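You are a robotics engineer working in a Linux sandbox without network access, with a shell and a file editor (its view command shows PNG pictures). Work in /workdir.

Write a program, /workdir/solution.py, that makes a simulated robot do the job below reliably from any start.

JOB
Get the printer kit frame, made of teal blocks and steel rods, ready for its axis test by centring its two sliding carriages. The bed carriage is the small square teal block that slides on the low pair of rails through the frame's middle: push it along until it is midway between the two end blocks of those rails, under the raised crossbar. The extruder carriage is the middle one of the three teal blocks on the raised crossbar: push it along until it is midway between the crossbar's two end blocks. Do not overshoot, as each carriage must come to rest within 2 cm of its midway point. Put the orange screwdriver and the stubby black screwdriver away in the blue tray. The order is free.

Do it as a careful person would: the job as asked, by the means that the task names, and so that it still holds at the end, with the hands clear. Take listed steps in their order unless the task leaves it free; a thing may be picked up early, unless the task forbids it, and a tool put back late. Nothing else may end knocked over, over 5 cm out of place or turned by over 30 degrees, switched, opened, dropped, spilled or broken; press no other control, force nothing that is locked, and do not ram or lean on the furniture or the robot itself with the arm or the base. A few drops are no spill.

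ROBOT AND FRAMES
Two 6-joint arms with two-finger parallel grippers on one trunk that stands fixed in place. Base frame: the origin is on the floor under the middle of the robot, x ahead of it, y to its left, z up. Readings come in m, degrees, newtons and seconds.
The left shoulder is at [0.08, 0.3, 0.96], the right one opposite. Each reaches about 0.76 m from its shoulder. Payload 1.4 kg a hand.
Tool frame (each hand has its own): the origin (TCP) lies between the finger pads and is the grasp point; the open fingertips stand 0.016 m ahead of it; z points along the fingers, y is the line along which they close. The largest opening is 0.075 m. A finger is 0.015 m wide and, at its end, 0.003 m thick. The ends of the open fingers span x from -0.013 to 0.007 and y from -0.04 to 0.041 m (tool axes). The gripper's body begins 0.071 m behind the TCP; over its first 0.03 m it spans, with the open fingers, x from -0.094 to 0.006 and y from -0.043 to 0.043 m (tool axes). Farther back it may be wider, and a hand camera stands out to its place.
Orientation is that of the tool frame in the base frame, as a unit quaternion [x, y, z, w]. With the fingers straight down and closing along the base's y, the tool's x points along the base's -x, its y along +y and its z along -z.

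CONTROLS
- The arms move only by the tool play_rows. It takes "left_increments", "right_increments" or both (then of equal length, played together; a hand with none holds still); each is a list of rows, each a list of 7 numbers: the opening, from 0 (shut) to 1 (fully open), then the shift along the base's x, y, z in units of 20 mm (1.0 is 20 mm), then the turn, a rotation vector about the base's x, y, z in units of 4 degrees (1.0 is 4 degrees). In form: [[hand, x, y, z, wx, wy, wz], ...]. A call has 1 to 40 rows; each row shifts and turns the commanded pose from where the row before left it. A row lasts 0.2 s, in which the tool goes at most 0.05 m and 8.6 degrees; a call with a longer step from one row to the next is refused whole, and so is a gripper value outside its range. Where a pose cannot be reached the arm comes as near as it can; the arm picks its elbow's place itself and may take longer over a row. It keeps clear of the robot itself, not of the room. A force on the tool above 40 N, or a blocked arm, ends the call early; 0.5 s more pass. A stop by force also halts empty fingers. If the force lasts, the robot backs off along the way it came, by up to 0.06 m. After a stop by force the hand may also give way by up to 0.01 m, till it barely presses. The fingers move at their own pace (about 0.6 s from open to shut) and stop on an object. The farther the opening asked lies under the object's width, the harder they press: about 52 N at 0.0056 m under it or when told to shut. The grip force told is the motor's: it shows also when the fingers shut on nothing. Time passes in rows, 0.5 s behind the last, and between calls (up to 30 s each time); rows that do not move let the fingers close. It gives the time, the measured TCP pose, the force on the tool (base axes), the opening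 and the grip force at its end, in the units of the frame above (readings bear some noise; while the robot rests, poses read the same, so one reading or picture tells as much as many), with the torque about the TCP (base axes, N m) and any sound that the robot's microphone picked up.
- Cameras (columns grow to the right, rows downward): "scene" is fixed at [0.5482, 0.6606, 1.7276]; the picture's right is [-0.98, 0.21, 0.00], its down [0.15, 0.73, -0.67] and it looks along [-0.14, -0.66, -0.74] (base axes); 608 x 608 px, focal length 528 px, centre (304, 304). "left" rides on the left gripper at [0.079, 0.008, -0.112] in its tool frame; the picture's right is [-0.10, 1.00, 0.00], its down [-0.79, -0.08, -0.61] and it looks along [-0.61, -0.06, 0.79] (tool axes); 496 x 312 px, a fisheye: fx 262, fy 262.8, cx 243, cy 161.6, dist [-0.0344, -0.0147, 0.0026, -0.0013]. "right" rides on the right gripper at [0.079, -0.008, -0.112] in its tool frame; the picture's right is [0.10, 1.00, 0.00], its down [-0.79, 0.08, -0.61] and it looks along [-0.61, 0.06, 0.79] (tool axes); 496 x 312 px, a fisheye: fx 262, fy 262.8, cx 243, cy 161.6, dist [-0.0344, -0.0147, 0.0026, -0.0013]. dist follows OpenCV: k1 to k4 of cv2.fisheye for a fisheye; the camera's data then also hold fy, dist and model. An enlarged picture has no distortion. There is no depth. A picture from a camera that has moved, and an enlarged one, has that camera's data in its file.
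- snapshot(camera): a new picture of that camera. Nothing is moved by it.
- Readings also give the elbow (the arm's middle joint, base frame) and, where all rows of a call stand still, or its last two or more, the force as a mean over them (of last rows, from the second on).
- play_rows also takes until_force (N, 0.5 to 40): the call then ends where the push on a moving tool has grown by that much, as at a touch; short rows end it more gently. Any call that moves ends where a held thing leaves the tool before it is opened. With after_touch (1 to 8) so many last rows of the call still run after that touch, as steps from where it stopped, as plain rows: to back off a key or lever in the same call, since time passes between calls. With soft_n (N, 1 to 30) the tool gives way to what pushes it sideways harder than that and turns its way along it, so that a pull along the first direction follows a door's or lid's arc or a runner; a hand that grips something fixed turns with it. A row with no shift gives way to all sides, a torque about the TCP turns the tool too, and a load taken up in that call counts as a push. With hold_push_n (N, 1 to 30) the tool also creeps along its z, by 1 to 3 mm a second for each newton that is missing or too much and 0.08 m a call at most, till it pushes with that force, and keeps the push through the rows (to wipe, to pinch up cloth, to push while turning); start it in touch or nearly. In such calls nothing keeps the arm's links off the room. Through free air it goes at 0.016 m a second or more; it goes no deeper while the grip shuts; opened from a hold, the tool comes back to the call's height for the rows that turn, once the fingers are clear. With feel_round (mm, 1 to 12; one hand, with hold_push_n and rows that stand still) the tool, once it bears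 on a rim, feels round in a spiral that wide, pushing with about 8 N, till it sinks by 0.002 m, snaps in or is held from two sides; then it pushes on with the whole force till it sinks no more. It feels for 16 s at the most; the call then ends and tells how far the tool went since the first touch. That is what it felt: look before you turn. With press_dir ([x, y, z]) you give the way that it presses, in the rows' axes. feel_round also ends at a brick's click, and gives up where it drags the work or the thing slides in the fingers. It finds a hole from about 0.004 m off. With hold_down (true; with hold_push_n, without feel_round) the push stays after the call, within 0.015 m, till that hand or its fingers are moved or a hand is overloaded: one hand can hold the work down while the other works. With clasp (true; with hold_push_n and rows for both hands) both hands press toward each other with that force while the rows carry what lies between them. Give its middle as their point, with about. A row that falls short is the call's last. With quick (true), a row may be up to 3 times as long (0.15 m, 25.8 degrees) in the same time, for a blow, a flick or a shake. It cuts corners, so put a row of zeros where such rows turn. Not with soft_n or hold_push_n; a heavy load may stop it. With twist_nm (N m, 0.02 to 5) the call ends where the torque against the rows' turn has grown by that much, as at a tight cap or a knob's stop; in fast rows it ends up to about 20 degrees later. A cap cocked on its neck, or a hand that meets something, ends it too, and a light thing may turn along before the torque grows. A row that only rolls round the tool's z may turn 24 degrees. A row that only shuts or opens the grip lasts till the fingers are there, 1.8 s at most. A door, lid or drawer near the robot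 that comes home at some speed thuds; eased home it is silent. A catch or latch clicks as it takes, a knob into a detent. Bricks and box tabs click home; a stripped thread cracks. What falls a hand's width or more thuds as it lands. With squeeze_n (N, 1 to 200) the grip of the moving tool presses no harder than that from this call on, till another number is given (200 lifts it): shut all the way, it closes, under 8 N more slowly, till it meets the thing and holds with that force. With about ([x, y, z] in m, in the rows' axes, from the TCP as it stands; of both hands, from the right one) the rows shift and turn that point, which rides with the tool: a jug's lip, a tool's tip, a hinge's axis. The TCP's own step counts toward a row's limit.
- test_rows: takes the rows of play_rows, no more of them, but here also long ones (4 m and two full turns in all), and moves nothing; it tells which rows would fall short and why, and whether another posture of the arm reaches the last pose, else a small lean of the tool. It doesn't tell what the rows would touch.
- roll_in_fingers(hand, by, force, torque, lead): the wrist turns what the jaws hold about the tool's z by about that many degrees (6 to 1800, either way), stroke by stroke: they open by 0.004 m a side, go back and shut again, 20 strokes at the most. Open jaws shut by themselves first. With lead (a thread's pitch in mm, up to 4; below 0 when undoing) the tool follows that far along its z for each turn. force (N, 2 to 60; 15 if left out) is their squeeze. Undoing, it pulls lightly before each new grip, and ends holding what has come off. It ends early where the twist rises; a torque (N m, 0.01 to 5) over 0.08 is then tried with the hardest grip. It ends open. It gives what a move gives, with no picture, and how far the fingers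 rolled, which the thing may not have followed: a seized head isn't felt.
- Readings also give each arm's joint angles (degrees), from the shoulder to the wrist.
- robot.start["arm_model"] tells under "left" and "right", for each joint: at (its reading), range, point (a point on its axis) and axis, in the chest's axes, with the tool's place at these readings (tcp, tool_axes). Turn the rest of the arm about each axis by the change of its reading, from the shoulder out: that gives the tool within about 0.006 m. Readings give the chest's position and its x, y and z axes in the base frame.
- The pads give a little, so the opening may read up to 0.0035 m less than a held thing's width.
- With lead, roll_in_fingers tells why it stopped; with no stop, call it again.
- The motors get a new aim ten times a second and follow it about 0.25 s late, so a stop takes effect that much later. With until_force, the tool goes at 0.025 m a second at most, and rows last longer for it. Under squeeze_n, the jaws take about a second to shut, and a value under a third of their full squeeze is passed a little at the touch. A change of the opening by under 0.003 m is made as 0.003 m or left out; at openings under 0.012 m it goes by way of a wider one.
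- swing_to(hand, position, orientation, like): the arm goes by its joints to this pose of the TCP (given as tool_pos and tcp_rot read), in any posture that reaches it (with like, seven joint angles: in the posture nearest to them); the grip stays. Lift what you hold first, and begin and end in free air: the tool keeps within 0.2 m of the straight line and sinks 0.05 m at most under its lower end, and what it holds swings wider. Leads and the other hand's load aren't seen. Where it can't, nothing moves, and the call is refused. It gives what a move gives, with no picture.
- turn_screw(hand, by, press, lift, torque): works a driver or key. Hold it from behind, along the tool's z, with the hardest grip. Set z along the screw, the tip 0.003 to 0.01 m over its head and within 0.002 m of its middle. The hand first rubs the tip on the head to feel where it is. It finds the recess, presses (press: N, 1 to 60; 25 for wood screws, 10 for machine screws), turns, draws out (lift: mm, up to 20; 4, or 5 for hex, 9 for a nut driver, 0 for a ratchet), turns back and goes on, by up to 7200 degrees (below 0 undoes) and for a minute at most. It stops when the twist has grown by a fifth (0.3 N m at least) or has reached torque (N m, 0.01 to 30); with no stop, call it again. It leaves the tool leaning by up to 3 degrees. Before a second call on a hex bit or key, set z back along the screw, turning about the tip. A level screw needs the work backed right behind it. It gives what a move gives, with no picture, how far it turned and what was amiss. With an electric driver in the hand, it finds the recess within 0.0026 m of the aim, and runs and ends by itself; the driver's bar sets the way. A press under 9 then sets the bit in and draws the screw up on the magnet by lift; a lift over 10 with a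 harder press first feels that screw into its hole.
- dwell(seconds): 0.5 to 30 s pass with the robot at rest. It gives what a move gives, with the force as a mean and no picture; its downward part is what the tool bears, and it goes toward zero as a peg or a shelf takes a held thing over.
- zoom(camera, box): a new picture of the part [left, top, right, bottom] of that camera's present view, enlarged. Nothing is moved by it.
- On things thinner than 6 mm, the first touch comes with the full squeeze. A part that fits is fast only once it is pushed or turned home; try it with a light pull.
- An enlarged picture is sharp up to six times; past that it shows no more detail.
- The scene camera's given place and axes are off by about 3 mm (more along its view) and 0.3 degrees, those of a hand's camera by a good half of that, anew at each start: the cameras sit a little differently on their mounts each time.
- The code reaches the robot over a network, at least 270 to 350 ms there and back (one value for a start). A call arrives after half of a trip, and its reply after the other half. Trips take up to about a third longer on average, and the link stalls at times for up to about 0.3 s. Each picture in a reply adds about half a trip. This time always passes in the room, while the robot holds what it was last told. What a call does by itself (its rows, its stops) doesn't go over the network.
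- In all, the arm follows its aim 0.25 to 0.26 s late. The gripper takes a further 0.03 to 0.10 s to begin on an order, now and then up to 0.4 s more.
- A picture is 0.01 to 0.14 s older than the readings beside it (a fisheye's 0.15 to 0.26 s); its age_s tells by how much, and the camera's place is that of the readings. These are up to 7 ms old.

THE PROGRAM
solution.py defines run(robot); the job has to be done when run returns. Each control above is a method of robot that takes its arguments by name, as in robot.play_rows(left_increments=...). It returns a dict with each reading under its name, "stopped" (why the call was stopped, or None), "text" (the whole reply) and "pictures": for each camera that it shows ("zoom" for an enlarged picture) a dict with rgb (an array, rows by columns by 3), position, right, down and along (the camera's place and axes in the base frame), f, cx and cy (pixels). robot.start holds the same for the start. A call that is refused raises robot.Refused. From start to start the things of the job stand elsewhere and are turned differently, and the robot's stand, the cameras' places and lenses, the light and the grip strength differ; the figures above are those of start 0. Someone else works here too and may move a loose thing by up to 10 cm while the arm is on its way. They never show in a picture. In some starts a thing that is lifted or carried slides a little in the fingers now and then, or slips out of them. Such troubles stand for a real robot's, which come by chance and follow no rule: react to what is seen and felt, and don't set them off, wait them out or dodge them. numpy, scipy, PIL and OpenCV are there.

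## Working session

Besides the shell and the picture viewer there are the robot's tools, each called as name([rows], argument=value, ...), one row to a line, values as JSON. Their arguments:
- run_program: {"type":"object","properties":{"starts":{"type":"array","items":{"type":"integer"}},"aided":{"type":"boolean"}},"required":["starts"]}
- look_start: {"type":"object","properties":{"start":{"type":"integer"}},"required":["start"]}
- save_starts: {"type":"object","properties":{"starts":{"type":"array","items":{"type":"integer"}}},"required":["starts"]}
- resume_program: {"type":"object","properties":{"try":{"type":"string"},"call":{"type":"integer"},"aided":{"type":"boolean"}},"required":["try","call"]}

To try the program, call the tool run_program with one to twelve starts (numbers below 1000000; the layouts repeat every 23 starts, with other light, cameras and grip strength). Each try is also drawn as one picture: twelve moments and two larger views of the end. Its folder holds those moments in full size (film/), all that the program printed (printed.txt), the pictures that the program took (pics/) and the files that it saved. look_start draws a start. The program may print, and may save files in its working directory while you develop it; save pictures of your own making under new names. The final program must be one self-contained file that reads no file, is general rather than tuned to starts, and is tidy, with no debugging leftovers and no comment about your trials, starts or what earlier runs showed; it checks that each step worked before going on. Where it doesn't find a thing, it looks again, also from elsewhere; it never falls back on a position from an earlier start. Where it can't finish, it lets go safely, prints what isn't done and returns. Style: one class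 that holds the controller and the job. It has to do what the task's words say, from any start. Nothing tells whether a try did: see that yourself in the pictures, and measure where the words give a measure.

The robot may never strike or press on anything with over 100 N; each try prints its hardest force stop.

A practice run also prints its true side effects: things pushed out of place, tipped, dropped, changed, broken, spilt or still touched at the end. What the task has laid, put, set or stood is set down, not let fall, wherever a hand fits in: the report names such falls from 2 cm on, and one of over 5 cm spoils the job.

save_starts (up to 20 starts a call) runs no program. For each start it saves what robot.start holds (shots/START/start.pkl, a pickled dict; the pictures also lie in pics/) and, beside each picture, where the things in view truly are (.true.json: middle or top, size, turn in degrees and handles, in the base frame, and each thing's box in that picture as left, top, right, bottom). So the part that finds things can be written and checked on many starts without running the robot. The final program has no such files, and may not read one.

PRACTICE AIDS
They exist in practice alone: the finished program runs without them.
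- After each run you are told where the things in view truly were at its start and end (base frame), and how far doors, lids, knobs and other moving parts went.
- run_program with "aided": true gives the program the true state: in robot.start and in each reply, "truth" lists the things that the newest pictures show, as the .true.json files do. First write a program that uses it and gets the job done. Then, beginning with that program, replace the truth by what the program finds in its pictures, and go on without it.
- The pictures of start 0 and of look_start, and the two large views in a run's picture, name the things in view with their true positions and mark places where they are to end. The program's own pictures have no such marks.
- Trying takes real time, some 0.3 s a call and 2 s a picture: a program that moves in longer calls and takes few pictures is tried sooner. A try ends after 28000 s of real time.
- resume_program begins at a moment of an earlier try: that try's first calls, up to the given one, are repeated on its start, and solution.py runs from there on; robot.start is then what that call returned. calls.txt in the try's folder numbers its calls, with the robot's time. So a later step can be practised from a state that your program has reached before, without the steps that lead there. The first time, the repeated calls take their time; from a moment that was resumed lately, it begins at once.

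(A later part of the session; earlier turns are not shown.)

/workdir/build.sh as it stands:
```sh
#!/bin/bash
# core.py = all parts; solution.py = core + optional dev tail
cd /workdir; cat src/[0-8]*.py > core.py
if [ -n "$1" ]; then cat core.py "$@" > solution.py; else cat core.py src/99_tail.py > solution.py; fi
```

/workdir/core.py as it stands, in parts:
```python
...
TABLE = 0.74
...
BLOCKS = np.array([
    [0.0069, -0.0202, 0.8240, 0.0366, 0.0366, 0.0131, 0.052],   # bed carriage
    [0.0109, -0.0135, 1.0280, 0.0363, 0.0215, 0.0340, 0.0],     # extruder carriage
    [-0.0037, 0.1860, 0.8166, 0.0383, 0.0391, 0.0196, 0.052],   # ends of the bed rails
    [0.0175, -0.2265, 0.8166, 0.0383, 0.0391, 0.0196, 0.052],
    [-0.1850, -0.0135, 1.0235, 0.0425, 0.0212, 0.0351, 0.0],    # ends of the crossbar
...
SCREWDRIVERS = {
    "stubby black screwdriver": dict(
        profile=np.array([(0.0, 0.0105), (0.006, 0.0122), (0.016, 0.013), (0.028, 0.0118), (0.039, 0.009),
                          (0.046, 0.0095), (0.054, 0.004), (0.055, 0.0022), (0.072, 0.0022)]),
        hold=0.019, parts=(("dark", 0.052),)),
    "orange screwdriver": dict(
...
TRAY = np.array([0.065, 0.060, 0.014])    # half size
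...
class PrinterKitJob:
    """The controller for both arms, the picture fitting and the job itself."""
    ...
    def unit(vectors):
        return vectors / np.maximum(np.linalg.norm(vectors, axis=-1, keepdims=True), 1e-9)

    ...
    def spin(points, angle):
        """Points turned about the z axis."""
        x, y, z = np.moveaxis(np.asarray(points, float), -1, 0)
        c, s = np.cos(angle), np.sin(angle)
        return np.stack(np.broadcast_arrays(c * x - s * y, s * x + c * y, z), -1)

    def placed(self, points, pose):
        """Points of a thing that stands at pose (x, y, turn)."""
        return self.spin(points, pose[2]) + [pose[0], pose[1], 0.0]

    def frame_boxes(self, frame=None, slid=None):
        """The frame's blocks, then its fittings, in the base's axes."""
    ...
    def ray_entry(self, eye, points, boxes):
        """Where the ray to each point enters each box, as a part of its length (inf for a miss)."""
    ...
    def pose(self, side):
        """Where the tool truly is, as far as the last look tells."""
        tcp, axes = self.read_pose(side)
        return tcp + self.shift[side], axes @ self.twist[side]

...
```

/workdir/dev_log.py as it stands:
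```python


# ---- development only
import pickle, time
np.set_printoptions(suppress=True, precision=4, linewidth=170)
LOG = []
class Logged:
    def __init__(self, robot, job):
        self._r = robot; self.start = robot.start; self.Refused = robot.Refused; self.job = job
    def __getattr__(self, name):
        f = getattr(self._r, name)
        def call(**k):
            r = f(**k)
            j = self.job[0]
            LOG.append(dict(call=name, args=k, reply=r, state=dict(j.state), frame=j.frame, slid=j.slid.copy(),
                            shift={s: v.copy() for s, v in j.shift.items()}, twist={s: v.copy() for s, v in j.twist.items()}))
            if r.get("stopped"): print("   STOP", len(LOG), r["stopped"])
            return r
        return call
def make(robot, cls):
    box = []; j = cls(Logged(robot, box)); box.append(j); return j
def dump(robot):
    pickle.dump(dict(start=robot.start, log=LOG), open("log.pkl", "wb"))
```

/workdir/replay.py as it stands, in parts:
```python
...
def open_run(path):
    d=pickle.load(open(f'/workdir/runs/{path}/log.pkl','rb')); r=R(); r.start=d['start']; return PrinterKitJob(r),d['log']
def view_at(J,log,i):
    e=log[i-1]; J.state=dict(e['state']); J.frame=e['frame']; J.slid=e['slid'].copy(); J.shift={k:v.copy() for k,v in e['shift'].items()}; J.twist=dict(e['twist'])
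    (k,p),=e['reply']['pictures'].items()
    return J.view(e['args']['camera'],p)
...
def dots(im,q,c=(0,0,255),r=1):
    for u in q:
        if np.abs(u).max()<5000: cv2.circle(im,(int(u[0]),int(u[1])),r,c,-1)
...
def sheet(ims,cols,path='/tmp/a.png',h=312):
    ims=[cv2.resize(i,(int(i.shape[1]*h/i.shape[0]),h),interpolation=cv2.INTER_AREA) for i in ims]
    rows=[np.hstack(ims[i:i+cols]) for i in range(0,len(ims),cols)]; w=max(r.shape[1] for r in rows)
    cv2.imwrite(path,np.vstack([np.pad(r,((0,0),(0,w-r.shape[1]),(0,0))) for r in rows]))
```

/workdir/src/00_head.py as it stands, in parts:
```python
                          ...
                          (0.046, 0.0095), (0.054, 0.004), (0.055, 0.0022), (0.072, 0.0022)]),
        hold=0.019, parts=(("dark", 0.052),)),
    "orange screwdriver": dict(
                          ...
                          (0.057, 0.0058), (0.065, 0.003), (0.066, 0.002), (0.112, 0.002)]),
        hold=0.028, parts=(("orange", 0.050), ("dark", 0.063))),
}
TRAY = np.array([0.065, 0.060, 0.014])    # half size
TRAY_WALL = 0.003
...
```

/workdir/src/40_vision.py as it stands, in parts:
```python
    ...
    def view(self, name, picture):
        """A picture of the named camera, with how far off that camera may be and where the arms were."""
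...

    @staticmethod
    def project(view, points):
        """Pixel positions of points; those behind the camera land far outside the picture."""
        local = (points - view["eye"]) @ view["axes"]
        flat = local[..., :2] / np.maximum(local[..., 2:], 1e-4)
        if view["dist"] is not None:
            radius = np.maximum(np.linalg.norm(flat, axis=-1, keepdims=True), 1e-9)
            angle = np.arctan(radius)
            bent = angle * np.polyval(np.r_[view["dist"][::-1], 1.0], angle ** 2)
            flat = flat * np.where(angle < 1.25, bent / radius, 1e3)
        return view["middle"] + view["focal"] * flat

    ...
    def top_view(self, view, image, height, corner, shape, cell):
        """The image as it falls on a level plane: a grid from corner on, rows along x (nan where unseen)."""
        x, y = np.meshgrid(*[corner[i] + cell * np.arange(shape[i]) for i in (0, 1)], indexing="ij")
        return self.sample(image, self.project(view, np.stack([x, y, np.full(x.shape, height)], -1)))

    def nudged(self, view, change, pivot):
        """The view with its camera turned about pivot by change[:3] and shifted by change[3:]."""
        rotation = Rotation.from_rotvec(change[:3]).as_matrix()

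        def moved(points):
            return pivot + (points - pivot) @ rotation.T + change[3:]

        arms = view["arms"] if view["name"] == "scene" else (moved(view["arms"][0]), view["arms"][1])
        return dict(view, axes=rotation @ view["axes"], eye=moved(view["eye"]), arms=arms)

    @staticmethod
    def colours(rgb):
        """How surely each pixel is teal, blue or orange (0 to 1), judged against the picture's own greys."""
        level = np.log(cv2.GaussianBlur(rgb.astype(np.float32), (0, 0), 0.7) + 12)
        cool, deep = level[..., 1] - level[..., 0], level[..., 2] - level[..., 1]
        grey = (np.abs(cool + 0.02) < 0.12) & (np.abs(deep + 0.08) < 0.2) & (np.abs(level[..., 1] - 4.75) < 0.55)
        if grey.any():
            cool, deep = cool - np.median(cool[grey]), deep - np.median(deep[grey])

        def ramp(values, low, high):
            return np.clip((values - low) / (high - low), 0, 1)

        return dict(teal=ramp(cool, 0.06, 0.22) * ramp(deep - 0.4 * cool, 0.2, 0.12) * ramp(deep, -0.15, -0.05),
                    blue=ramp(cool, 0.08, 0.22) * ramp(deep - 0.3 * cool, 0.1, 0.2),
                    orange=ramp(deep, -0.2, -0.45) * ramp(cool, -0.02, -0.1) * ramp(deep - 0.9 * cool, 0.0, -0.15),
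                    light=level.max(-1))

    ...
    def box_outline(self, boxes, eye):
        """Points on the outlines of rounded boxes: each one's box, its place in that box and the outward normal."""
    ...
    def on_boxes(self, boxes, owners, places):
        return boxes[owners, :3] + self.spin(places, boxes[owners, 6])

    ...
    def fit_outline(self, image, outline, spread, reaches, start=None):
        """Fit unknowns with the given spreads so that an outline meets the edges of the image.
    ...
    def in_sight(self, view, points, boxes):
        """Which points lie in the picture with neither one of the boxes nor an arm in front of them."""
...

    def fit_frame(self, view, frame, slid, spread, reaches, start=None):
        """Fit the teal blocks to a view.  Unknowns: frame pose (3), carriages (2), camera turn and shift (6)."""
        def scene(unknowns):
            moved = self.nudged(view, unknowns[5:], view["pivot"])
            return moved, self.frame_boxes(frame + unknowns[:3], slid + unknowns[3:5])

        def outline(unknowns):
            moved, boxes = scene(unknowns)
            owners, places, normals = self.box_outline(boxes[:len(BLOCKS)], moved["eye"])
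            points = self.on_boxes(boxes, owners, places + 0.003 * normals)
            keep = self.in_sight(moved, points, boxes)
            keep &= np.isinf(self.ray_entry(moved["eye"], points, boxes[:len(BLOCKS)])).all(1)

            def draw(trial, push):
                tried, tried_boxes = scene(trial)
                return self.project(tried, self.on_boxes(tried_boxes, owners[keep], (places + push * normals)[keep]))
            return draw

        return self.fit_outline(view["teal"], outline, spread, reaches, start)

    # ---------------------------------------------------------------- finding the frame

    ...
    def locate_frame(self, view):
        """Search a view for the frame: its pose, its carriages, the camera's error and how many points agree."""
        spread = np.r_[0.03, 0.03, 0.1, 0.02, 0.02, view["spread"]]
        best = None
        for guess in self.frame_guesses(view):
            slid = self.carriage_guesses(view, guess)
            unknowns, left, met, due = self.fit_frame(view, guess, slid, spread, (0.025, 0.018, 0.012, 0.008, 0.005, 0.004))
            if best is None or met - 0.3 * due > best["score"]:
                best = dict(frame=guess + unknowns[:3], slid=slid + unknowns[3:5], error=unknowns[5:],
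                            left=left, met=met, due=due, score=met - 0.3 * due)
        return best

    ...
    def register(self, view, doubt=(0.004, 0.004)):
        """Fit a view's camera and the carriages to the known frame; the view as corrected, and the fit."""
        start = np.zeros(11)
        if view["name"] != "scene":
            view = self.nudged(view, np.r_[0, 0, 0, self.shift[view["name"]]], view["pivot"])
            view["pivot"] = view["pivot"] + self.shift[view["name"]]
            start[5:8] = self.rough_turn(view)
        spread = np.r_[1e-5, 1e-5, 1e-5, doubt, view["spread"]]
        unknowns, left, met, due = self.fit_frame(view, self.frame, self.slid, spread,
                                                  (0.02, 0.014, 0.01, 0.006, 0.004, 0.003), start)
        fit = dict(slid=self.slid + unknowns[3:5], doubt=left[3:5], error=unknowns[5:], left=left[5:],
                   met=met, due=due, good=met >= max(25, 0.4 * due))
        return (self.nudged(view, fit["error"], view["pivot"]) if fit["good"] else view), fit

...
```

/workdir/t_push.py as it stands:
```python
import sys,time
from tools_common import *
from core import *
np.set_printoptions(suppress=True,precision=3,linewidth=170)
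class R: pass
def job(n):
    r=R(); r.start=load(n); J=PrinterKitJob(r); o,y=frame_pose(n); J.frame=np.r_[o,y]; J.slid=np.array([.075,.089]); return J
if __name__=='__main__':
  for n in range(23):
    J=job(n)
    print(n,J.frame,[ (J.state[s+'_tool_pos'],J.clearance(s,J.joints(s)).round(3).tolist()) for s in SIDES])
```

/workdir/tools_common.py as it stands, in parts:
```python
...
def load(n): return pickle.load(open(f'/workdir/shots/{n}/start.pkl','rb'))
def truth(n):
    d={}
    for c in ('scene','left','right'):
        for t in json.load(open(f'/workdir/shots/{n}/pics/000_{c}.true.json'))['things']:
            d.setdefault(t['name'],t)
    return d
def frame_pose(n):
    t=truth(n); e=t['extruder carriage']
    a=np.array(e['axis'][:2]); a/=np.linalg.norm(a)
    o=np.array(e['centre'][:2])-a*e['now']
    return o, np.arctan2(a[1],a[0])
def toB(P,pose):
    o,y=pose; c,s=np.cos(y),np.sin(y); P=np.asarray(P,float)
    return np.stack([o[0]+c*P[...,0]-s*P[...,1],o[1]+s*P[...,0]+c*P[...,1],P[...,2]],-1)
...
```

View /tmp/a.png

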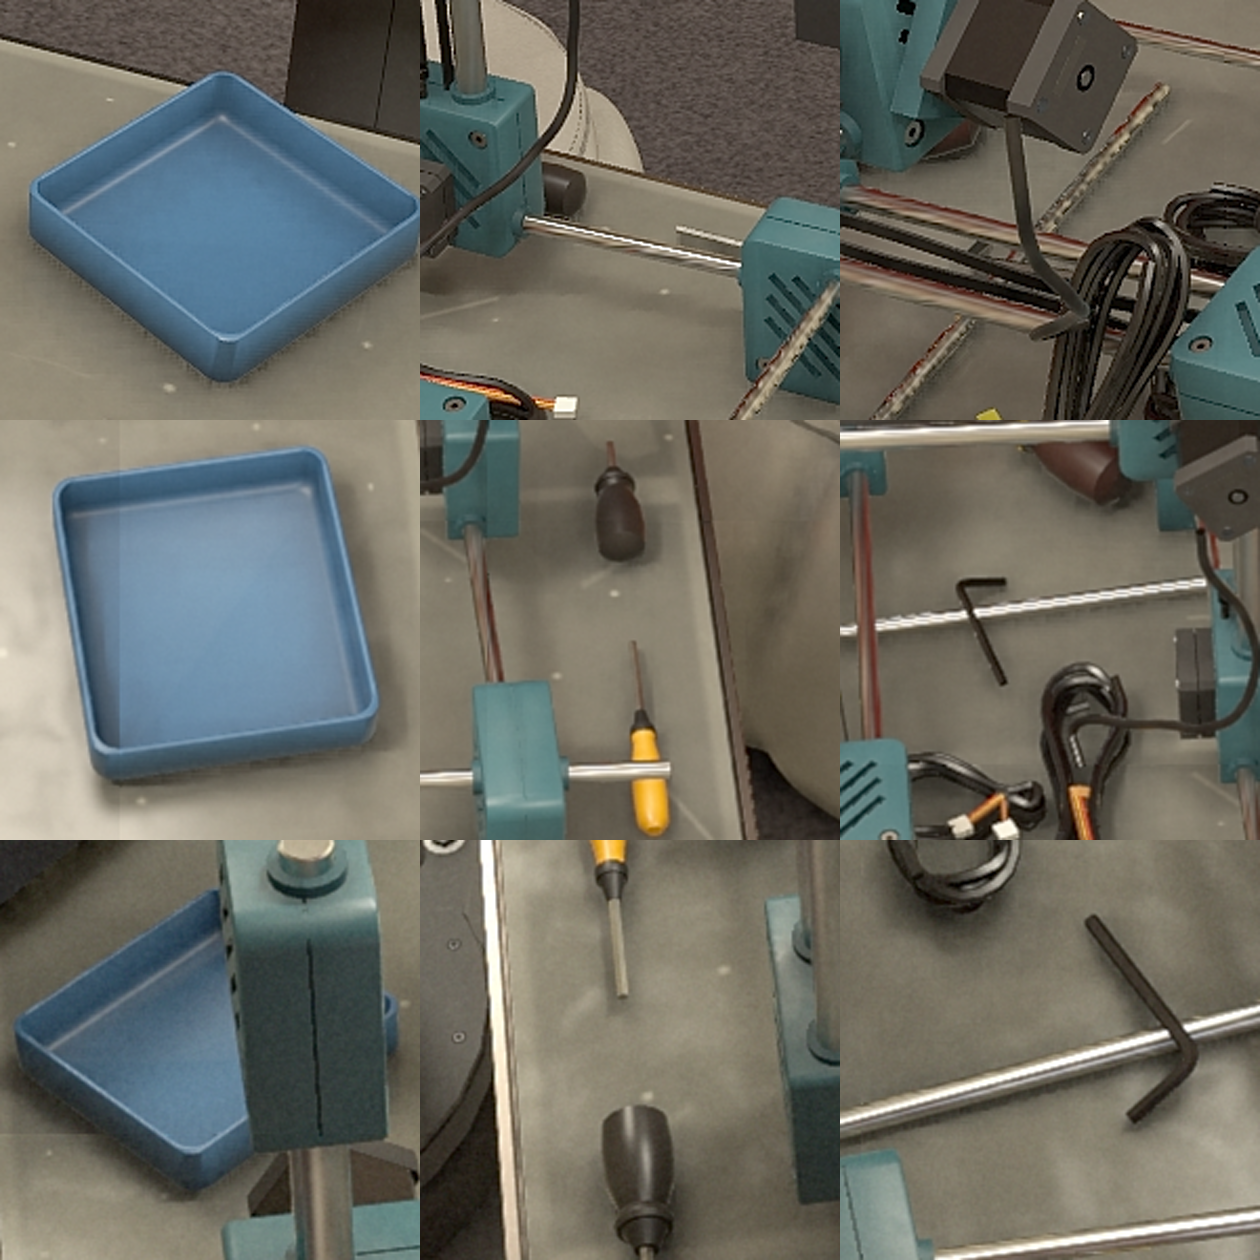

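```bash
cd /workdir && python3 - <<'E'
import re
p='src/40_vision.py'; s=open(p).read()
old=s[s.index('    def fit_frame(self'):s.index('    # ---------------------------------------------------------------- finding the frame')]
new='''    def fit_boxes(self, view, colour, arrange, drawn, spread, reaches, start=None):
        """Fit boxes of one colour to a view, along with the camera's turn and shift (the last six unknowns).

        arrange(unknowns) gives all boxes: the first drawn ones have the colour, the others only hide things.
        """
        def outline(unknowns):
            moved, boxes = self.nudged(view, unknowns[-6:]), arrange(unknowns)
            owners, places, normals = self.box_outline(boxes[:drawn], moved["eye"])
            points = self.on_boxes(boxes, owners, places + 0.003 * normals)
            keep = self.in_sight(moved, points, boxes)
            keep &= np.isinf(self.ray_entry(moved["eye"], points, boxes[:drawn])).all(1)

            def draw(trial, push):
                on_edges = self.on_boxes(arrange(trial), owners[keep], (places + push * normals)[keep])
                return self.project(self.nudged(view, trial[-6:]), on_edges)
            return draw

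        return self.fit_outline(view[colour], outline, np.r_[spread, view["spread"]], reaches, start)

    def fit_frame(self, view, frame, slid, spread, reaches, start=None):
        """Fit the teal blocks to a view.  The first unknowns: the frame's pose (3) and the carriages (2)."""
        return self.fit_boxes(view, "teal", lambda change: self.frame_boxes(frame + change[:3], slid + change[3:5]),
                              len(BLOCKS), spread, reaches, start)

'''
s=s.replace(old,new)
s=s.replace('''    def nudged(self, view, change, pivot):
        """The view with its camera turned about pivot by change[:3] and shifted by change[3:]."""
        rotation = Rotation.from_rotvec(change[:3]).as_matrix()

        def moved(points):
            return pivot + (points - pivot) @ rotation.T + change[3:]

        arms = view["arms"] if view["name"] == "scene" else (moved(view["arms"][0]), view["arms"][1])
        return dict(view, axes=rotation @ view["axes"], eye=moved(view["eye"]), arms=arms)
''','''    @staticmethod
    def nudged(view, change):
        """The view with its camera turned about its pivot by change[:3] and shifted by change[3:]."""
        rotation = Rotation.from_rotvec(change[:3]).as_matrix()

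        def moved(points):
            return view["pivot"] + (points - view["pivot"]) @ rotation.T + change[3:]

        arms = view["arms"] if view["name"] == "scene" else (moved(view["arms"][0]), view["arms"][1])
        return dict(view, axes=rotation @ view["axes"], eye=moved(view["eye"]), pivot=moved(view["pivot"]), arms=arms)
''')
s=s.replace('spread = np.r_[0.03, 0.03, 0.1, 0.02, 0.02, view["spread"]]','spread = [0.03, 0.03, 0.1, 0.02, 0.02]')
s=s.replace('''            view = self.nudged(view, np.r_[0, 0, 0, self.shift[view["name"]]], view["pivot"])
            view["pivot"] = view["pivot"] + self.shift[view["name"]]
''','''            view = self.nudged(view, np.r_[0, 0, 0, self.shift[view["name"]]])
''')
s=s.replace('spread = np.r_[1e-5, 1e-5, 1e-5, doubt, view["spread"]]','spread = np.r_[1e-5, 1e-5, 1e-5, doubt]')
s=s.replace('self.nudged(view, fit["error"], view["pivot"])','self.nudged(view, fit["error"])')
open(p,'w').write(s)
E
cat > src/50_things.py <<'E'

    # ---------------------------------------------------------------- finding the screwdrivers and the tray

    def plan_view(self, view, colours, height, spot, reach, cell):
        """Colour maps of a level square round spot as seen from above, nan where hidden, and the square's corner."""
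        count = 4 * int(reach / cell / 2)
        corner = spot[:2] - cell * count / 2
        coarse = corner + cell * (4 * np.indices((count // 4,) * 2).reshape(2, -1).T + 1.5)
        seen = self.in_sight(view, np.c_[coarse, np.full(len(coarse), height)], self.frame_boxes())
        seen = seen.reshape(count // 4, -1).repeat(4, 0).repeat(4, 1)
        return {colour: np.where(seen, self.top_view(view, view[colour], height, corner, seen.shape, cell), np.nan)
                for colour in colours}, corner

    @staticmethod
    def probe_pairs(tool):
        """For each colour, pairs of points in and beside a screwdriver's handle.

        A point is (along, across, along, across): the first two are fixed, the others grow as the view slants.
        """
        profile, pairs, first = tool["profile"], {}, 0.0
        for colour, last in tool["parts"]:
            rows = []
            for along, sign in itertools.product(np.arange(first + 0.003, last - 0.001, 0.004), (-1, 1)):
                radius = sign * np.interp(along, *profile.T)
                rows += [[(along, -sign * gap, 0, radius), (along, sign * gap, 0, radius)] for gap in (0.0015, 0.0035)]
                rows += [[(along, 0, 0, 0.2 * radius), (along, sign * 0.006, 0, radius)]]
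            if not first:
                butt, shaft = profile[0, 1], profile[-1, 0]
                for part, gap in itertools.product((-0.5, -0.25, 0, 0.25, 0.5), (0.002, 0.003, 0.005)):
                    rows += [[(gap, 0, -0.8 * butt, part * butt), (-gap, 0, -0.8 * butt, part * butt)]]
                for back, part in itertools.product(np.arange(0, 0.016, 0.004), (-2, -1, 1, 2)):
                    rows += [[(0.01 + back, 0, 0, part * 0.002), (shaft - back, part * 0.003, 0, np.sign(part) * 0.003)]]
            pairs[colour], first = np.array(rows) - [tool["hold"], 0, 0, 0], last
        return pairs

    def find_tool(self, view, tool, spot, reach=0.15, floor=TABLE):
        """The pose within reach of spot at which a screwdriver best fits the view, and how well (0 to 1)."""
        cell, height, pairs = 0.001, floor + self.radius(tool), self.probe_pairs(tool)
        maps, corner = self.plan_view(view, pairs, height, spot, reach + 0.06, cell)
        drop = view["eye"][2] - height

        def scores(poses):
            c, s = np.cos(poses[:, 2, None, None]), np.sin(poses[:, 2, None, None])
            dx, dy = (poses[:, :2] - view["eye"][:2]).T[..., None, None] / drop
            slant, stretch = np.abs(c * dx + s * dy), np.hypot(c * dy - s * dx, 1)
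            values = []
            for colour, points in pairs.items():
                along, across = points[..., 0] + slant * points[..., 2], points[..., 1] + stretch * points[..., 3]
                cells = [((poses[:, i, None, None] - corner[i] + step) / cell + 0.5).astype(int).clip(0, len(maps[colour]) - 1)
                         for i, step in enumerate((c * along - s * across, s * along + c * across))]
                inside, outside = np.moveaxis(maps[colour][cells[0], cells[1]], -1, 0)
                values.append(np.clip((inside - outside - 0.1) / 0.4, -0.5, 1))
            values = np.hstack(values)
            seen = np.isfinite(values).sum(1)
            return np.nansum(values, 1) / (seen + 0.25 * (values.shape[1] - seen))

        steps = np.arange(-reach, reach, 0.005)
        places = spot[:2] + np.array(list(itertools.product(steps, steps)))
        main = maps[tool["parts"][0][0]]
        stands_out = np.nan_to_num(main - ndimage.minimum_filter(np.nan_to_num(main, nan=np.inf), 41)) > 0.3
        places = places[ndimage.maximum_filter(stands_out, 11)[tuple(((places - corner) / cell).astype(int).T)]]
        if not len(places):
            return None, 0.0
        poses = [np.c_[places, np.full(len(places), angle)] for angle in np.radians(np.arange(0, 360, 12))]
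        merits, poses = np.concatenate([scores(batch) for batch in poses]), np.vstack(poses)
        poses = poses[np.argsort(-merits)[:60]]
        stencil = np.array(list(itertools.product((-1, 0, 1), repeat=3))) * [0.001, 0.001, 0.04]
        for size in (2.0, 1.5, 1.0, 1.0, 0.5):
            tried = poses[:, None] + size * stencil
            merits = scores(tried.reshape(-1, 3)).reshape(len(poses), -1)
            poses = tried[np.arange(len(poses)), merits.argmax(1)]
        return poses[merits.max(1).argmax()], merits.max()

    @staticmethod
    def tray_box(pose):
        return np.r_[pose[:2], TABLE + TRAY[2], TRAY, pose[2]][None]

    def find_tray(self, view, spot, reach=0.15):
        """The tray's pose within reach of spot, how well its outline fits (0 to 1) and the camera's error."""
        cell = 0.004
        maps, corner = self.plan_view(view, ["blue"], TABLE + TRAY[2], spot, reach + 0.1, cell)
        blue = np.nan_to_num(maps["blue"] - 0.4)
        x, y = cell * (np.indices((51, 51)) - 25)
        guesses = []
        for angle in np.radians(np.arange(0, 180, 10)):
            beyond = (np.abs(self.spin(np.stack([x, y, x], -1), -angle)[..., :2]) - TRAY[:2] - 0.004).max(-1)
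            match = cv2.filter2D(blue, -1, (beyond < 0) - 1.0 * (np.abs(beyond - 0.008) < 0.008), borderType=cv2.BORDER_CONSTANT)
            guesses.append((match.max(), *(corner + cell * np.array(np.unravel_index(match.argmax(), match.shape))), angle))
        best = None, 0.0, np.zeros(6)
        for quarter in (0, np.pi / 2):
            guess = np.array(max(guesses)[1:]) + [0, 0, quarter]
            unknowns, _, met, due = self.fit_boxes(
                view, "blue", lambda change: np.vstack([self.tray_box(guess + change[:3]), self.frame_boxes()]),
                1, [0.03, 0.03, 0.3], (0.02, 0.014, 0.01, 0.006, 0.004, 0.003))
            merit = met / (0.75 * due + 0.25 * 70)
            if merit > best[1]:
                best = guess + unknowns[:3], merit, unknowns[3:]
        return best
E
sed -i 's/light=level.max(-1))/dark=-level.max(-1))/' src/40_vision.py
sed -i 's/how surely each pixel is teal, blue or orange (0 to 1)/XX/' src/40_vision.py
./build.sh dev_log.py dev_probe.py
cat > t_things.py <<'E'
from replay import *
from t_push import job
def true_pose(n,name):
    P=frame_pose(n); tool=SCREWDRIVERS[name]; v=(-.045 if 'black' in name else .105)+tool['profile'][-1,0]/2-tool['hold']
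    return np.r_[toB([-.272,v,0],P)[:2],P[1]-np.pi/2]
def err(p,t):
    if p is None: return None
    d=PrinterKitJob.spin(np.r_[p[:2]-t[:2],0],-t[2]); return (np.r_[d[:2]*1000,np.degrees((p[2]-t[2]+np.pi)%(2*np.pi)-np.pi)]).round().astype(int).tolist()
if __name__=='__main__':
    for n in (16,17,22):
        J=job(n); v=J.view('scene',pickle.load(open(f'big{n}.pkl','rb')))
        for name,tool in SCREWDRIVERS.items():
            t=true_pose(n,name); out=[]
            for off in ([0,0],[.25,0],[.25,.3],[.25,-.3],[0,.3],[0,-.3],[.25,.6]):
                t0=time.time(); p,s=J.find_tool(v,tool,t[:2]+J.spin(off+[0],J.frame[2])[:2]); out.append((round(s,2),err(p,t) if not out else ''))
            print(n,name[:6],out,round(time.time()-t0,2))
        tr=truth(n)['finished parts tray']; t=np.r_[tr['centre'][:2],np.radians(tr['yaw'])]
        p,s,e=J.find_tray(v,t+.05); print('  tray',err(p,t),round(s,2))
    for run,n in (('005_start12',12),('005_start17',17)):
        J,log=open_run(run)
        for i in (3,8,5,10):
            v,fit=J.register(view_at(J,log,i))
            for name,tool in SCREWDRIVERS.items():
                t=true_pose(n,name); p,s=J.find_tool(v,tool,t); print(n,i,name[:6],round(s,2),err(p,t))
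E
python3 t_things.py | sed 's/np.float64//g'
```

```text
16 stubby [((0.69), [44, 148, -179]), ((0.85), ''), ((0.48), ''), ((0.6), ''), ((0.57), ''), ((0.59), ''), ((0.52), '')] 0.26
16 orange [((0.11), [108, 147, 171]), ((0.2), ''), (0.0, ''), ((0.27), ''), (0.0, ''), (0.0, ''), (0.0, '')] 0.06
  tray [-5, 2, 180] 0.94
17 stubby [((0.81), [12, 0, 0]), ((0.82), ''), ((0.62), ''), ((0.53), ''), ((0.69), ''), ((0.6), ''), ((0.58), '')] 0.19
17 orange [((0.57), [15, 4, 168]), ((0.4), ''), (0.0, ''), ((0.3), ''), (0.0, ''), (0.0, ''), (0.0, '')] 0.06
  tray [-12, 3, 0] 0.96
22 stubby [((0.68), [-5, -193, -138]), ((0.83), ''), ((0.62), ''), ((0.54), ''), ((0.75), ''), ((0.37), ''), ((0.66), '')] 0.29
22 orange [((0.9), [-9, -1, 0]), ((0.31), ''), (0.0, ''), ((-0.02), ''), (0.0, ''), (0.0, ''), (0.0, '')] 0.07
  tray [-10, -9, -1] 0.56
12 3 stubby 0.85 [-7, 1, 2]
12 3 orange 0.0 None
12 8 stubby 0.87 [-13, 0, 3]
12 8 orange 0.86 [-6, 1, 2]
12 5 stubby 0.69 [21, 153, -22]
12 5 orange 0.0 None
12 10 stubby 0.74 [-4, 5, -3]
12 10 orange 0.0 None
17 3 stubby 0.75 [-4, 2, 3]
17 3 orange 0.0 None
17 8 stubby 0.74 [7, -79, 156]
17 8 orange 0.83 [-6, 1, 1]
17 5 stubby 0.66 [53, 147, -177]
17 5 orange 0.65 [19, 3, -3]
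17 10 stubby 0.65 [44, 147, 179]
17 10 orange 0.5 [8, -1, -176]
```

```bash
cd /workdir && cat > vis.py <<'E'
from t_things import *
def patch(J,v,tool,p,label='',floor=TABLE):
    h=floor+J.radius(tool); c=.0005
    a,b=np.meshgrid(np.arange(-.055,.105,c),np.arange(-.04,.04,c))
    P=J.placed(np.stack([a,b,a*0+h],-1),p); q=J.project(v,P).astype(np.float32)-.5
    im=cv2.remap(bgr(v),q[...,0],q[...,1],cv2.INTER_CUBIC)
    d=J.spin(np.r_[p[:2]-v['eye'][:2],0],-p[2])/(v['eye'][2]-h)
    for col,pts in J.probe_pairs(tool).items():
        al=pts[...,0]+abs(d[0])*pts[...,2]; ac=pts[...,1]+np.hypot(d[1],1)*pts[...,3]
        u=np.stack([(al+.055)/c,(ac+.04)/c],-1); dots(im,u[::3,0],(0,255,0),0); dots(im,u[::3,1],(0,0,255),0)
    cv2.putText(im,label,(2,12),0,.45,(0,255,255),1); return im
E
cat > /tmp/v.py <<'E'
import sys; sys.path.insert(0,'/workdir')
from vis import *
ims=[]; tool=SCREWDRIVERS['stubby black screwdriver']
for n in (16,17,22):
    J=job(n); v=J.view('scene',pickle.load(open(f'big{n}.pkl','rb'))); t=true_pose(n,'black')
    for off in ([0,0],[.25,0],[.25,.3],[0,.3]):
        p,s=J.find_tool(v,tool,t[:2]+J.spin(off+[0],J.frame[2])[:2]); ims.append(patch(J,v,tool,p,f'{n} {s:.2f}'))
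for run,n in (('005_start12',12),('005_start17',17)):
    J,log=open_run(run)
    for i in (3,8,5):
        v,fit=J.register(view_at(J,log,i))
        for name,tool in SCREWDRIVERS.items():
            t=true_pose(n,name); p,s=J.find_tool(v,tool,t,.03)
            if p is not None: ims.append(patch(J,v,tool,p,f'{n} {i} {s:.2f}'))
sheet(ims,4,h=200)
E
python3 /tmp/v.py
```

```text
Traceback (most recent call last):
  File "/tmp/v.py", line 5, in <module>
    J=job(n); v=J.view('scene',pickle.load(open(f'big{n}.pkl','rb'))); t=true_pose(n,'black')
                                                                         ~~~~~~~~~^^^^^^^^^^^
  File "/workdir/t_things.py", line 4, in true_pose
    P=frame_pose(n); tool=SCREWDRIVERS[name]; v=(-.045 if 'black' in name else .105)+tool['profile'][-1,0]/2-tool['hold']
                          ~~~~~~~~~~~~^^^^^^
KeyError: 'black'
```

View /tmp/a.png

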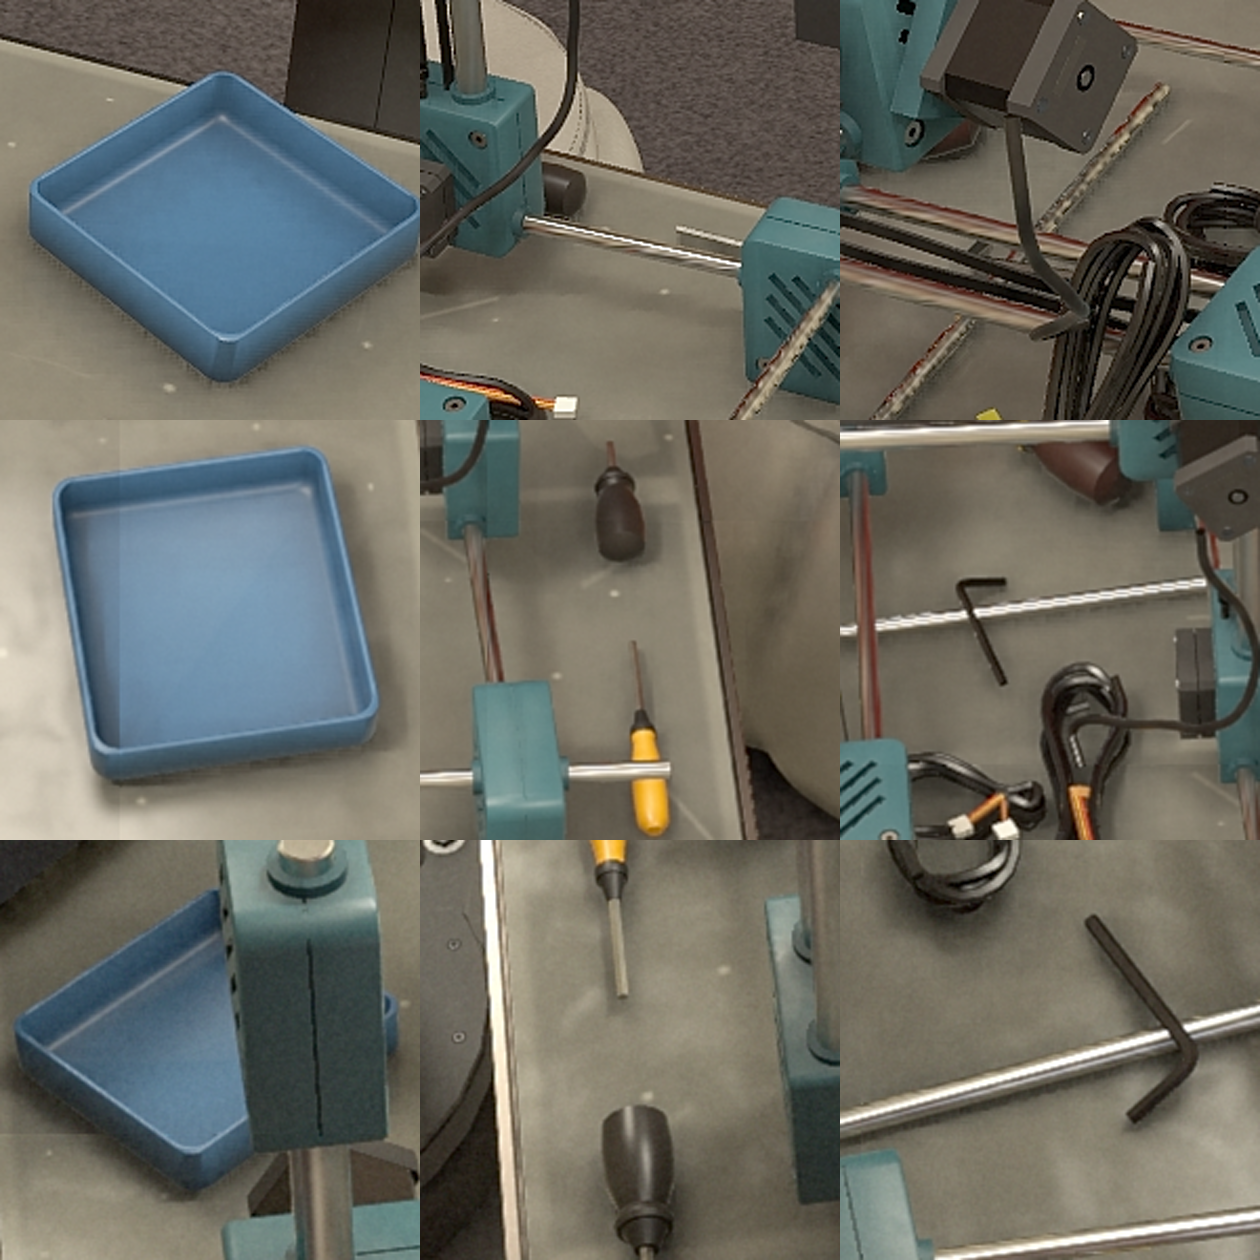

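```bash
cd /workdir && sed -i "s/true_pose(n,'black')/true_pose(n,'stubby black screwdriver')/" /tmp/v.py && python3 /tmp/v.py && echo ok
```

```text
ok
```

View /tmp/a.png

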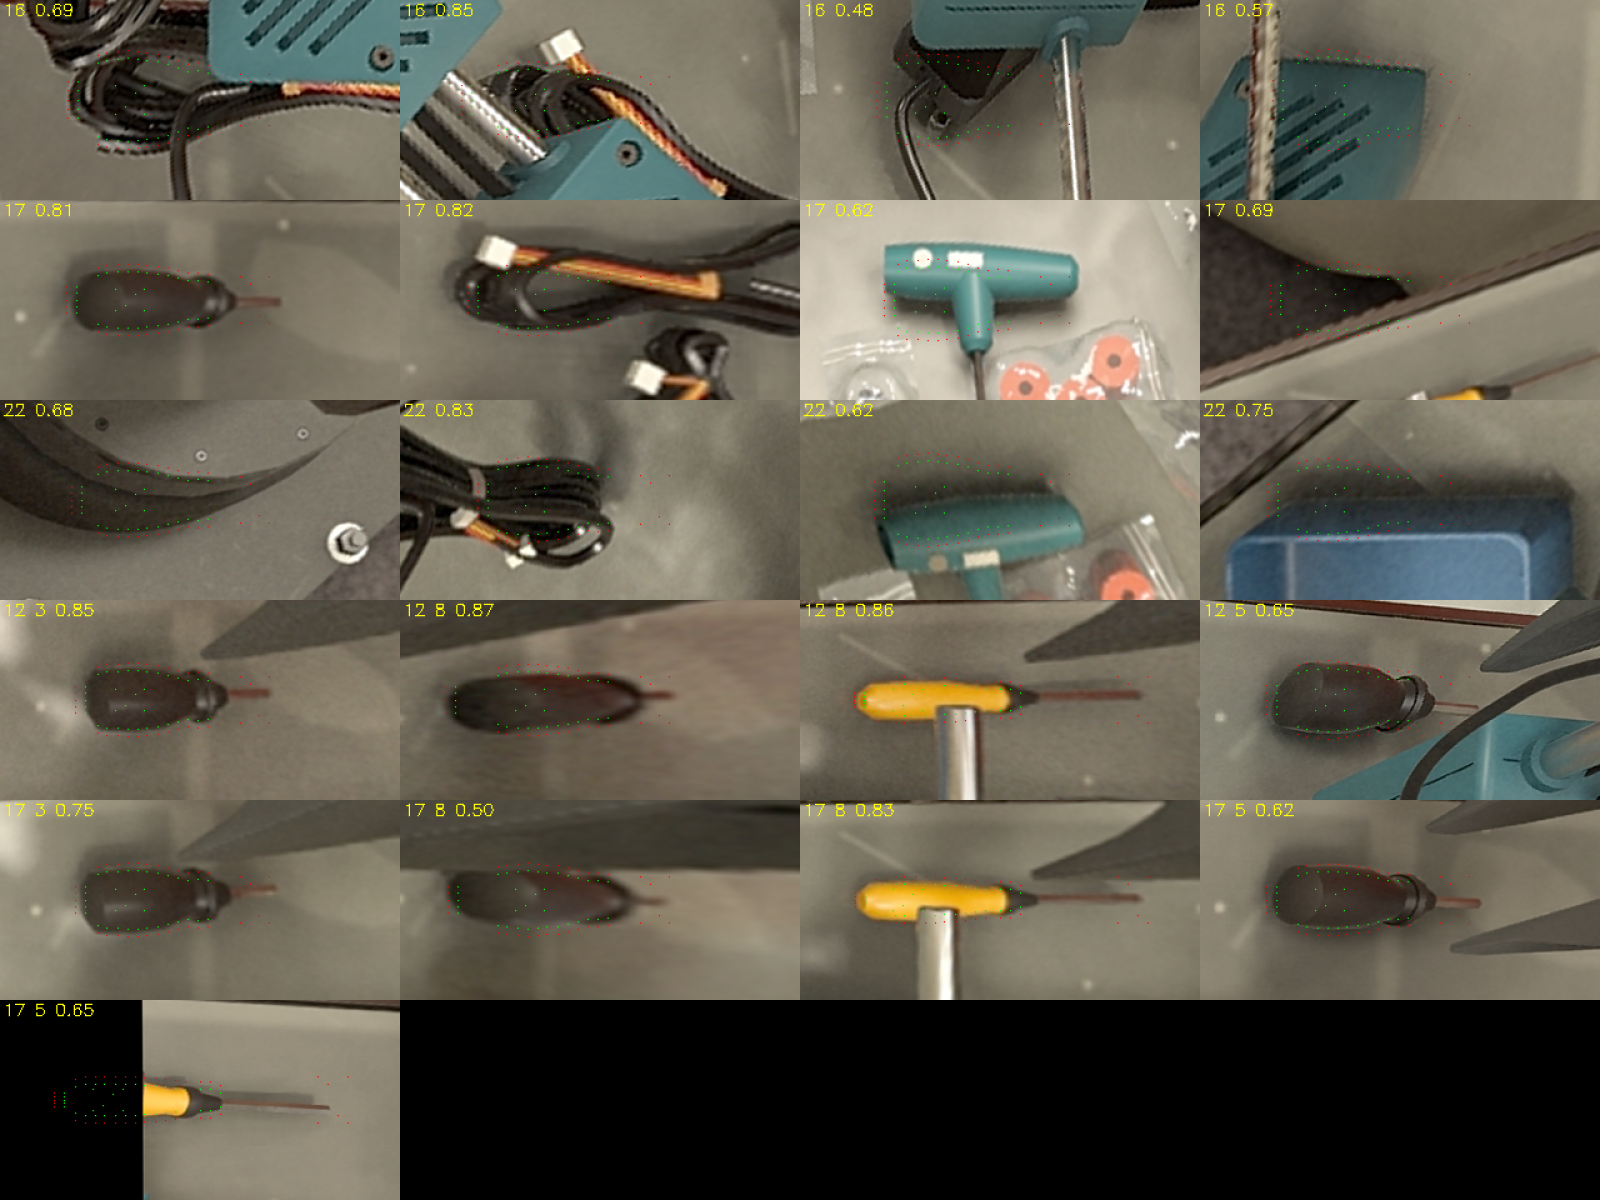

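```bash
cd /workdir && python3 - <<'E'
p='src/50_things.py'; s=open(p).read()
old=s[s.index('    @staticmethod\n    def probe_pairs'):s.index('    @staticmethod\n    def tray_box')]
new='''    def silhouette(self, tool, slant):
        """A screwdriver's handle as it falls on the level of its axis, with the grip point in the picture's middle.

        slant is the sideways run of the line of sight for each unit of its drop, in the screwdriver's own axes.
        """
        along = np.arange(0, tool["handle"], 0.001)
        round_it = np.linspace(0, 2 * np.pi, 24, endpoint=False)
        discs = np.outer(np.sin(round_it), slant) + np.outer(np.cos(round_it), (0, 1))
        mask = np.zeros(PATCH[::-1], np.uint8)
        for station, radius in zip(along - tool["hold"], np.interp(along, *tool["profile"].T)):
            corners = (radius * discs + (station, 0)) / PATCH_CELL + np.array(PATCH) // 2
            cv2.fillConvexPoly(mask, np.round(16 * corners).astype(np.int32), 1, shift=4)
        return mask

    def tool_probes(self, tool, slant):
        """Points on a handle's outline with their normals, points within it and points round it."""
        mask = self.silhouette(tool, slant)
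        depth = ndimage.distance_transform_edt(mask) - ndimage.distance_transform_edt(1 - mask)
        slope = np.stack(np.gradient(ndimage.gaussian_filter(depth, 3))[::-1], -1)
        places = (np.stack(np.indices(mask.shape)[::-1], -1) - np.array(PATCH) // 2) * PATCH_CELL
        depth *= PATCH_CELL

        def some(values, chosen, count):
            return values[chosen][np.random.default_rng(0).permutation(chosen.sum())[:count]]

        rim = depth == PATCH_CELL
        return (some(places, rim, 90), -self.unit(some(slope, rim, 90)), some(places, depth > 0.002, 90),
                some(places, (depth < -0.003) & (depth > -0.012), 90))

    def find_tool(self, view, tool, spot, reach=0.15, floor=TABLE):
        """The pose within reach of spot at which a screwdriver best fits the view, and how well (0 to 1)."""
        cell, height = 0.001, floor + self.radius(tool)
        maps, corner = self.plan_view(view, [tool["colour"], "teal", "blue"], height, spot, reach + 0.06, cell)
        image = maps[tool["colour"]]
        slope = np.stack(np.gradient(image, cell), -1)
        slope /= np.hypot(np.linalg.norm(slope, axis=-1, keepdims=True), 25)

        def scores(poses, probes):
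            def at(values, points):
                spun = self.spin(np.c_[points, points[:, 0]], poses[:, 2:])[..., :2]
                cells = ((poses[:, None, :2] + spun - corner) / cell + 0.5).astype(int).clip(0, len(image) - 1)
                return values[cells[..., 0], cells[..., 1]]

            rim, normals, within, around = probes
            facing = -(at(slope, rim) * self.spin(np.c_[normals, normals[:, 0]], poses[:, 2:])[..., :2]).sum(-1)
            seen = np.isfinite(facing).mean(1)
            edge = np.nansum(facing * np.abs(facing), 1) / len(rim) / (0.25 + 0.75 * seen)
            (inner, inner_spread), (outer, outer_spread) = (self.mean_and_spread(at(image, points)) for points in (within, around))
            even = (inner - outer) / np.sqrt((inner - outer) ** 2 + 2 * (inner_spread + outer_spread) + 0.02)
            tint = self.mean_and_spread(at(maps["teal"] + maps["blue"], within))[0]
            return np.clip(edge, 0, 1) * np.clip(even, 0, 1) * np.clip(1.2 - tint, 0, 1)

        def probes_at(pose):
            slant = np.r_[pose[:2] - view["eye"][:2], 0] / (view["eye"][2] - height)
            return self.tool_probes(tool, self.spin(slant, -pose[2])[:2])

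        steps = np.arange(-reach, reach, 0.003)
        places = spot[:2] + np.array(list(itertools.product(steps, steps)))
        stands_out = np.nan_to_num(image - ndimage.grey_opening(np.nan_to_num(image, nan=-9), 45)) > 0.25
        places = places[ndimage.maximum_filter(stands_out, 7)[tuple(((places - corner) / cell).astype(int).T)]]
        if not len(places):
            return None, 0.0
        guesses = []
        for angle in np.radians(np.arange(0, 360, 12)):
            poses = np.c_[places, np.full(len(places), angle)]
            merits = scores(poses, [points[:40] for points in probes_at(np.r_[spot[:2], angle])])
            guesses.append((merits.max(), *poses[merits.argmax()]))
        stencil = np.array(list(itertools.product(range(-2, 3), repeat=3))) * [0.001, 0.001, 0.04]
        fits = []
        for _, *pose in sorted(guesses)[-8:]:
            for size in (1.5, 1.0, 0.5):
                poses = pose + size * stencil
                merits = scores(poses, probes_at(np.array(pose)))
                pose = poses[merits.argmax()]
            fits.append((pose, merits.max()))
        return max(fits, key=lambda fit: fit[1])

    @staticmethod
    def mean_and_spread(values):
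        """The mean and variance of each row's known values."""
        count = np.maximum(np.isfinite(values).sum(1), 1)
        mean = np.nansum(values, 1) / count
        return mean, np.nansum((values - mean[:, None]) ** 2, 1) / count

'''
s=s.replace(old,new); open(p,'w').write(s)
p='src/00_head.py'; s=open(p).read()
s=s.replace('hold=0.019, parts=(("dark", 0.052),))','hold=0.019, colour="dark", handle=0.054)').replace('hold=0.028, parts=(("orange", 0.050), ("dark", 0.063)))','hold=0.028, colour="orange", handle=0.052)')
s=s.replace('TRAY = np.array','PATCH, PATCH_CELL = (280, 180), 0.0005\nTRAY = np.array')
open(p,'w').write(s)
p='vis.py'; s=open(p).read()
s=s[:s.index('    for col,pts')]+'''    dots(im,(J.tool_probes(tool,d[:2])[0]+[.055,.04])/c,(0,0,255),1)
    cv2.putText(im,label,(2,12),0,.45,(0,255,255),1); return im
'''
open(p,'w').write(s)
E
./build.sh dev_log.py dev_probe.py; python3 t_things.py | sed 's/np.float64//g'; python3 /tmp/v.py
```

```text
16 stubby [((0.34), [-13, 8, 4]), ((0.57), ''), ((0.4), ''), ((0.25), ''), ((0.2), ''), ((0.32), ''), ((0.27), '')] 0.99
16 orange [((0.05), [90, 151, -151]), ((0.06), ''), (0.0, ''), ((0.22), ''), (0.0, ''), ((0.0), ''), (0.0, '')] 0.08
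  tray [-5, 2, 180] 0.94
17 stubby [((0.83), [13, 0, 1]), ((0.59), ''), ((0.29), ''), ((0.5), ''), ((0.32), ''), ((0.47), ''), ((0.33), '')] 0.87
17 orange [((0.42), [11, 0, -1]), ((0.24), ''), ((0.0), ''), ((0.28), ''), ((0.0), ''), ((0.0), ''), ((0.0), '')] 0.34
  tray [-12, 3, 0] 0.96
22 stubby [((0.44), [12, 1, -2]), ((0.52), ''), ((0.33), ''), ((0.3), ''), ((0.46), ''), ((0.25), ''), ((0.48), '')] 1.1
22 orange [((0.87), [-12, 0, 0]), ((0.11), ''), ((0.0), ''), ((0.01), ''), ((0.0), ''), ((0.0), ''), ((0.0), '')] 0.42
  tray [-10, -9, -1] 0.56
12 3 stubby 0.77 [-6, 1, -1]
12 3 orange 0.06 [52, 150, -146]
12 8 stubby 0.75 [-13, 0, 2]
12 8 orange 0.81 [-7, 0, 0]
12 5 stubby 0.62 [-1, 6, -1]
12 5 orange 0.0 [32, -112, -65]
12 10 stubby 0.61 [-2, 7, -10]
12 10 orange 0.0 [-148, -72, -65]
17 3 stubby 0.82 [-3, 2, 0]
17 3 orange 0.02 [71, 147, 89]
17 8 stubby 0.7 [8, -77, -40]
17 8 orange 0.77 [-8, 2, 0]
17 5 stubby 0.61 [10, 5, 5]
17 5 orange 0.64 [15, 2, 2]
17 10 stubby 0.43 [43, 148, -3]
17 10 orange 0.3 [17, 1, 3]
```

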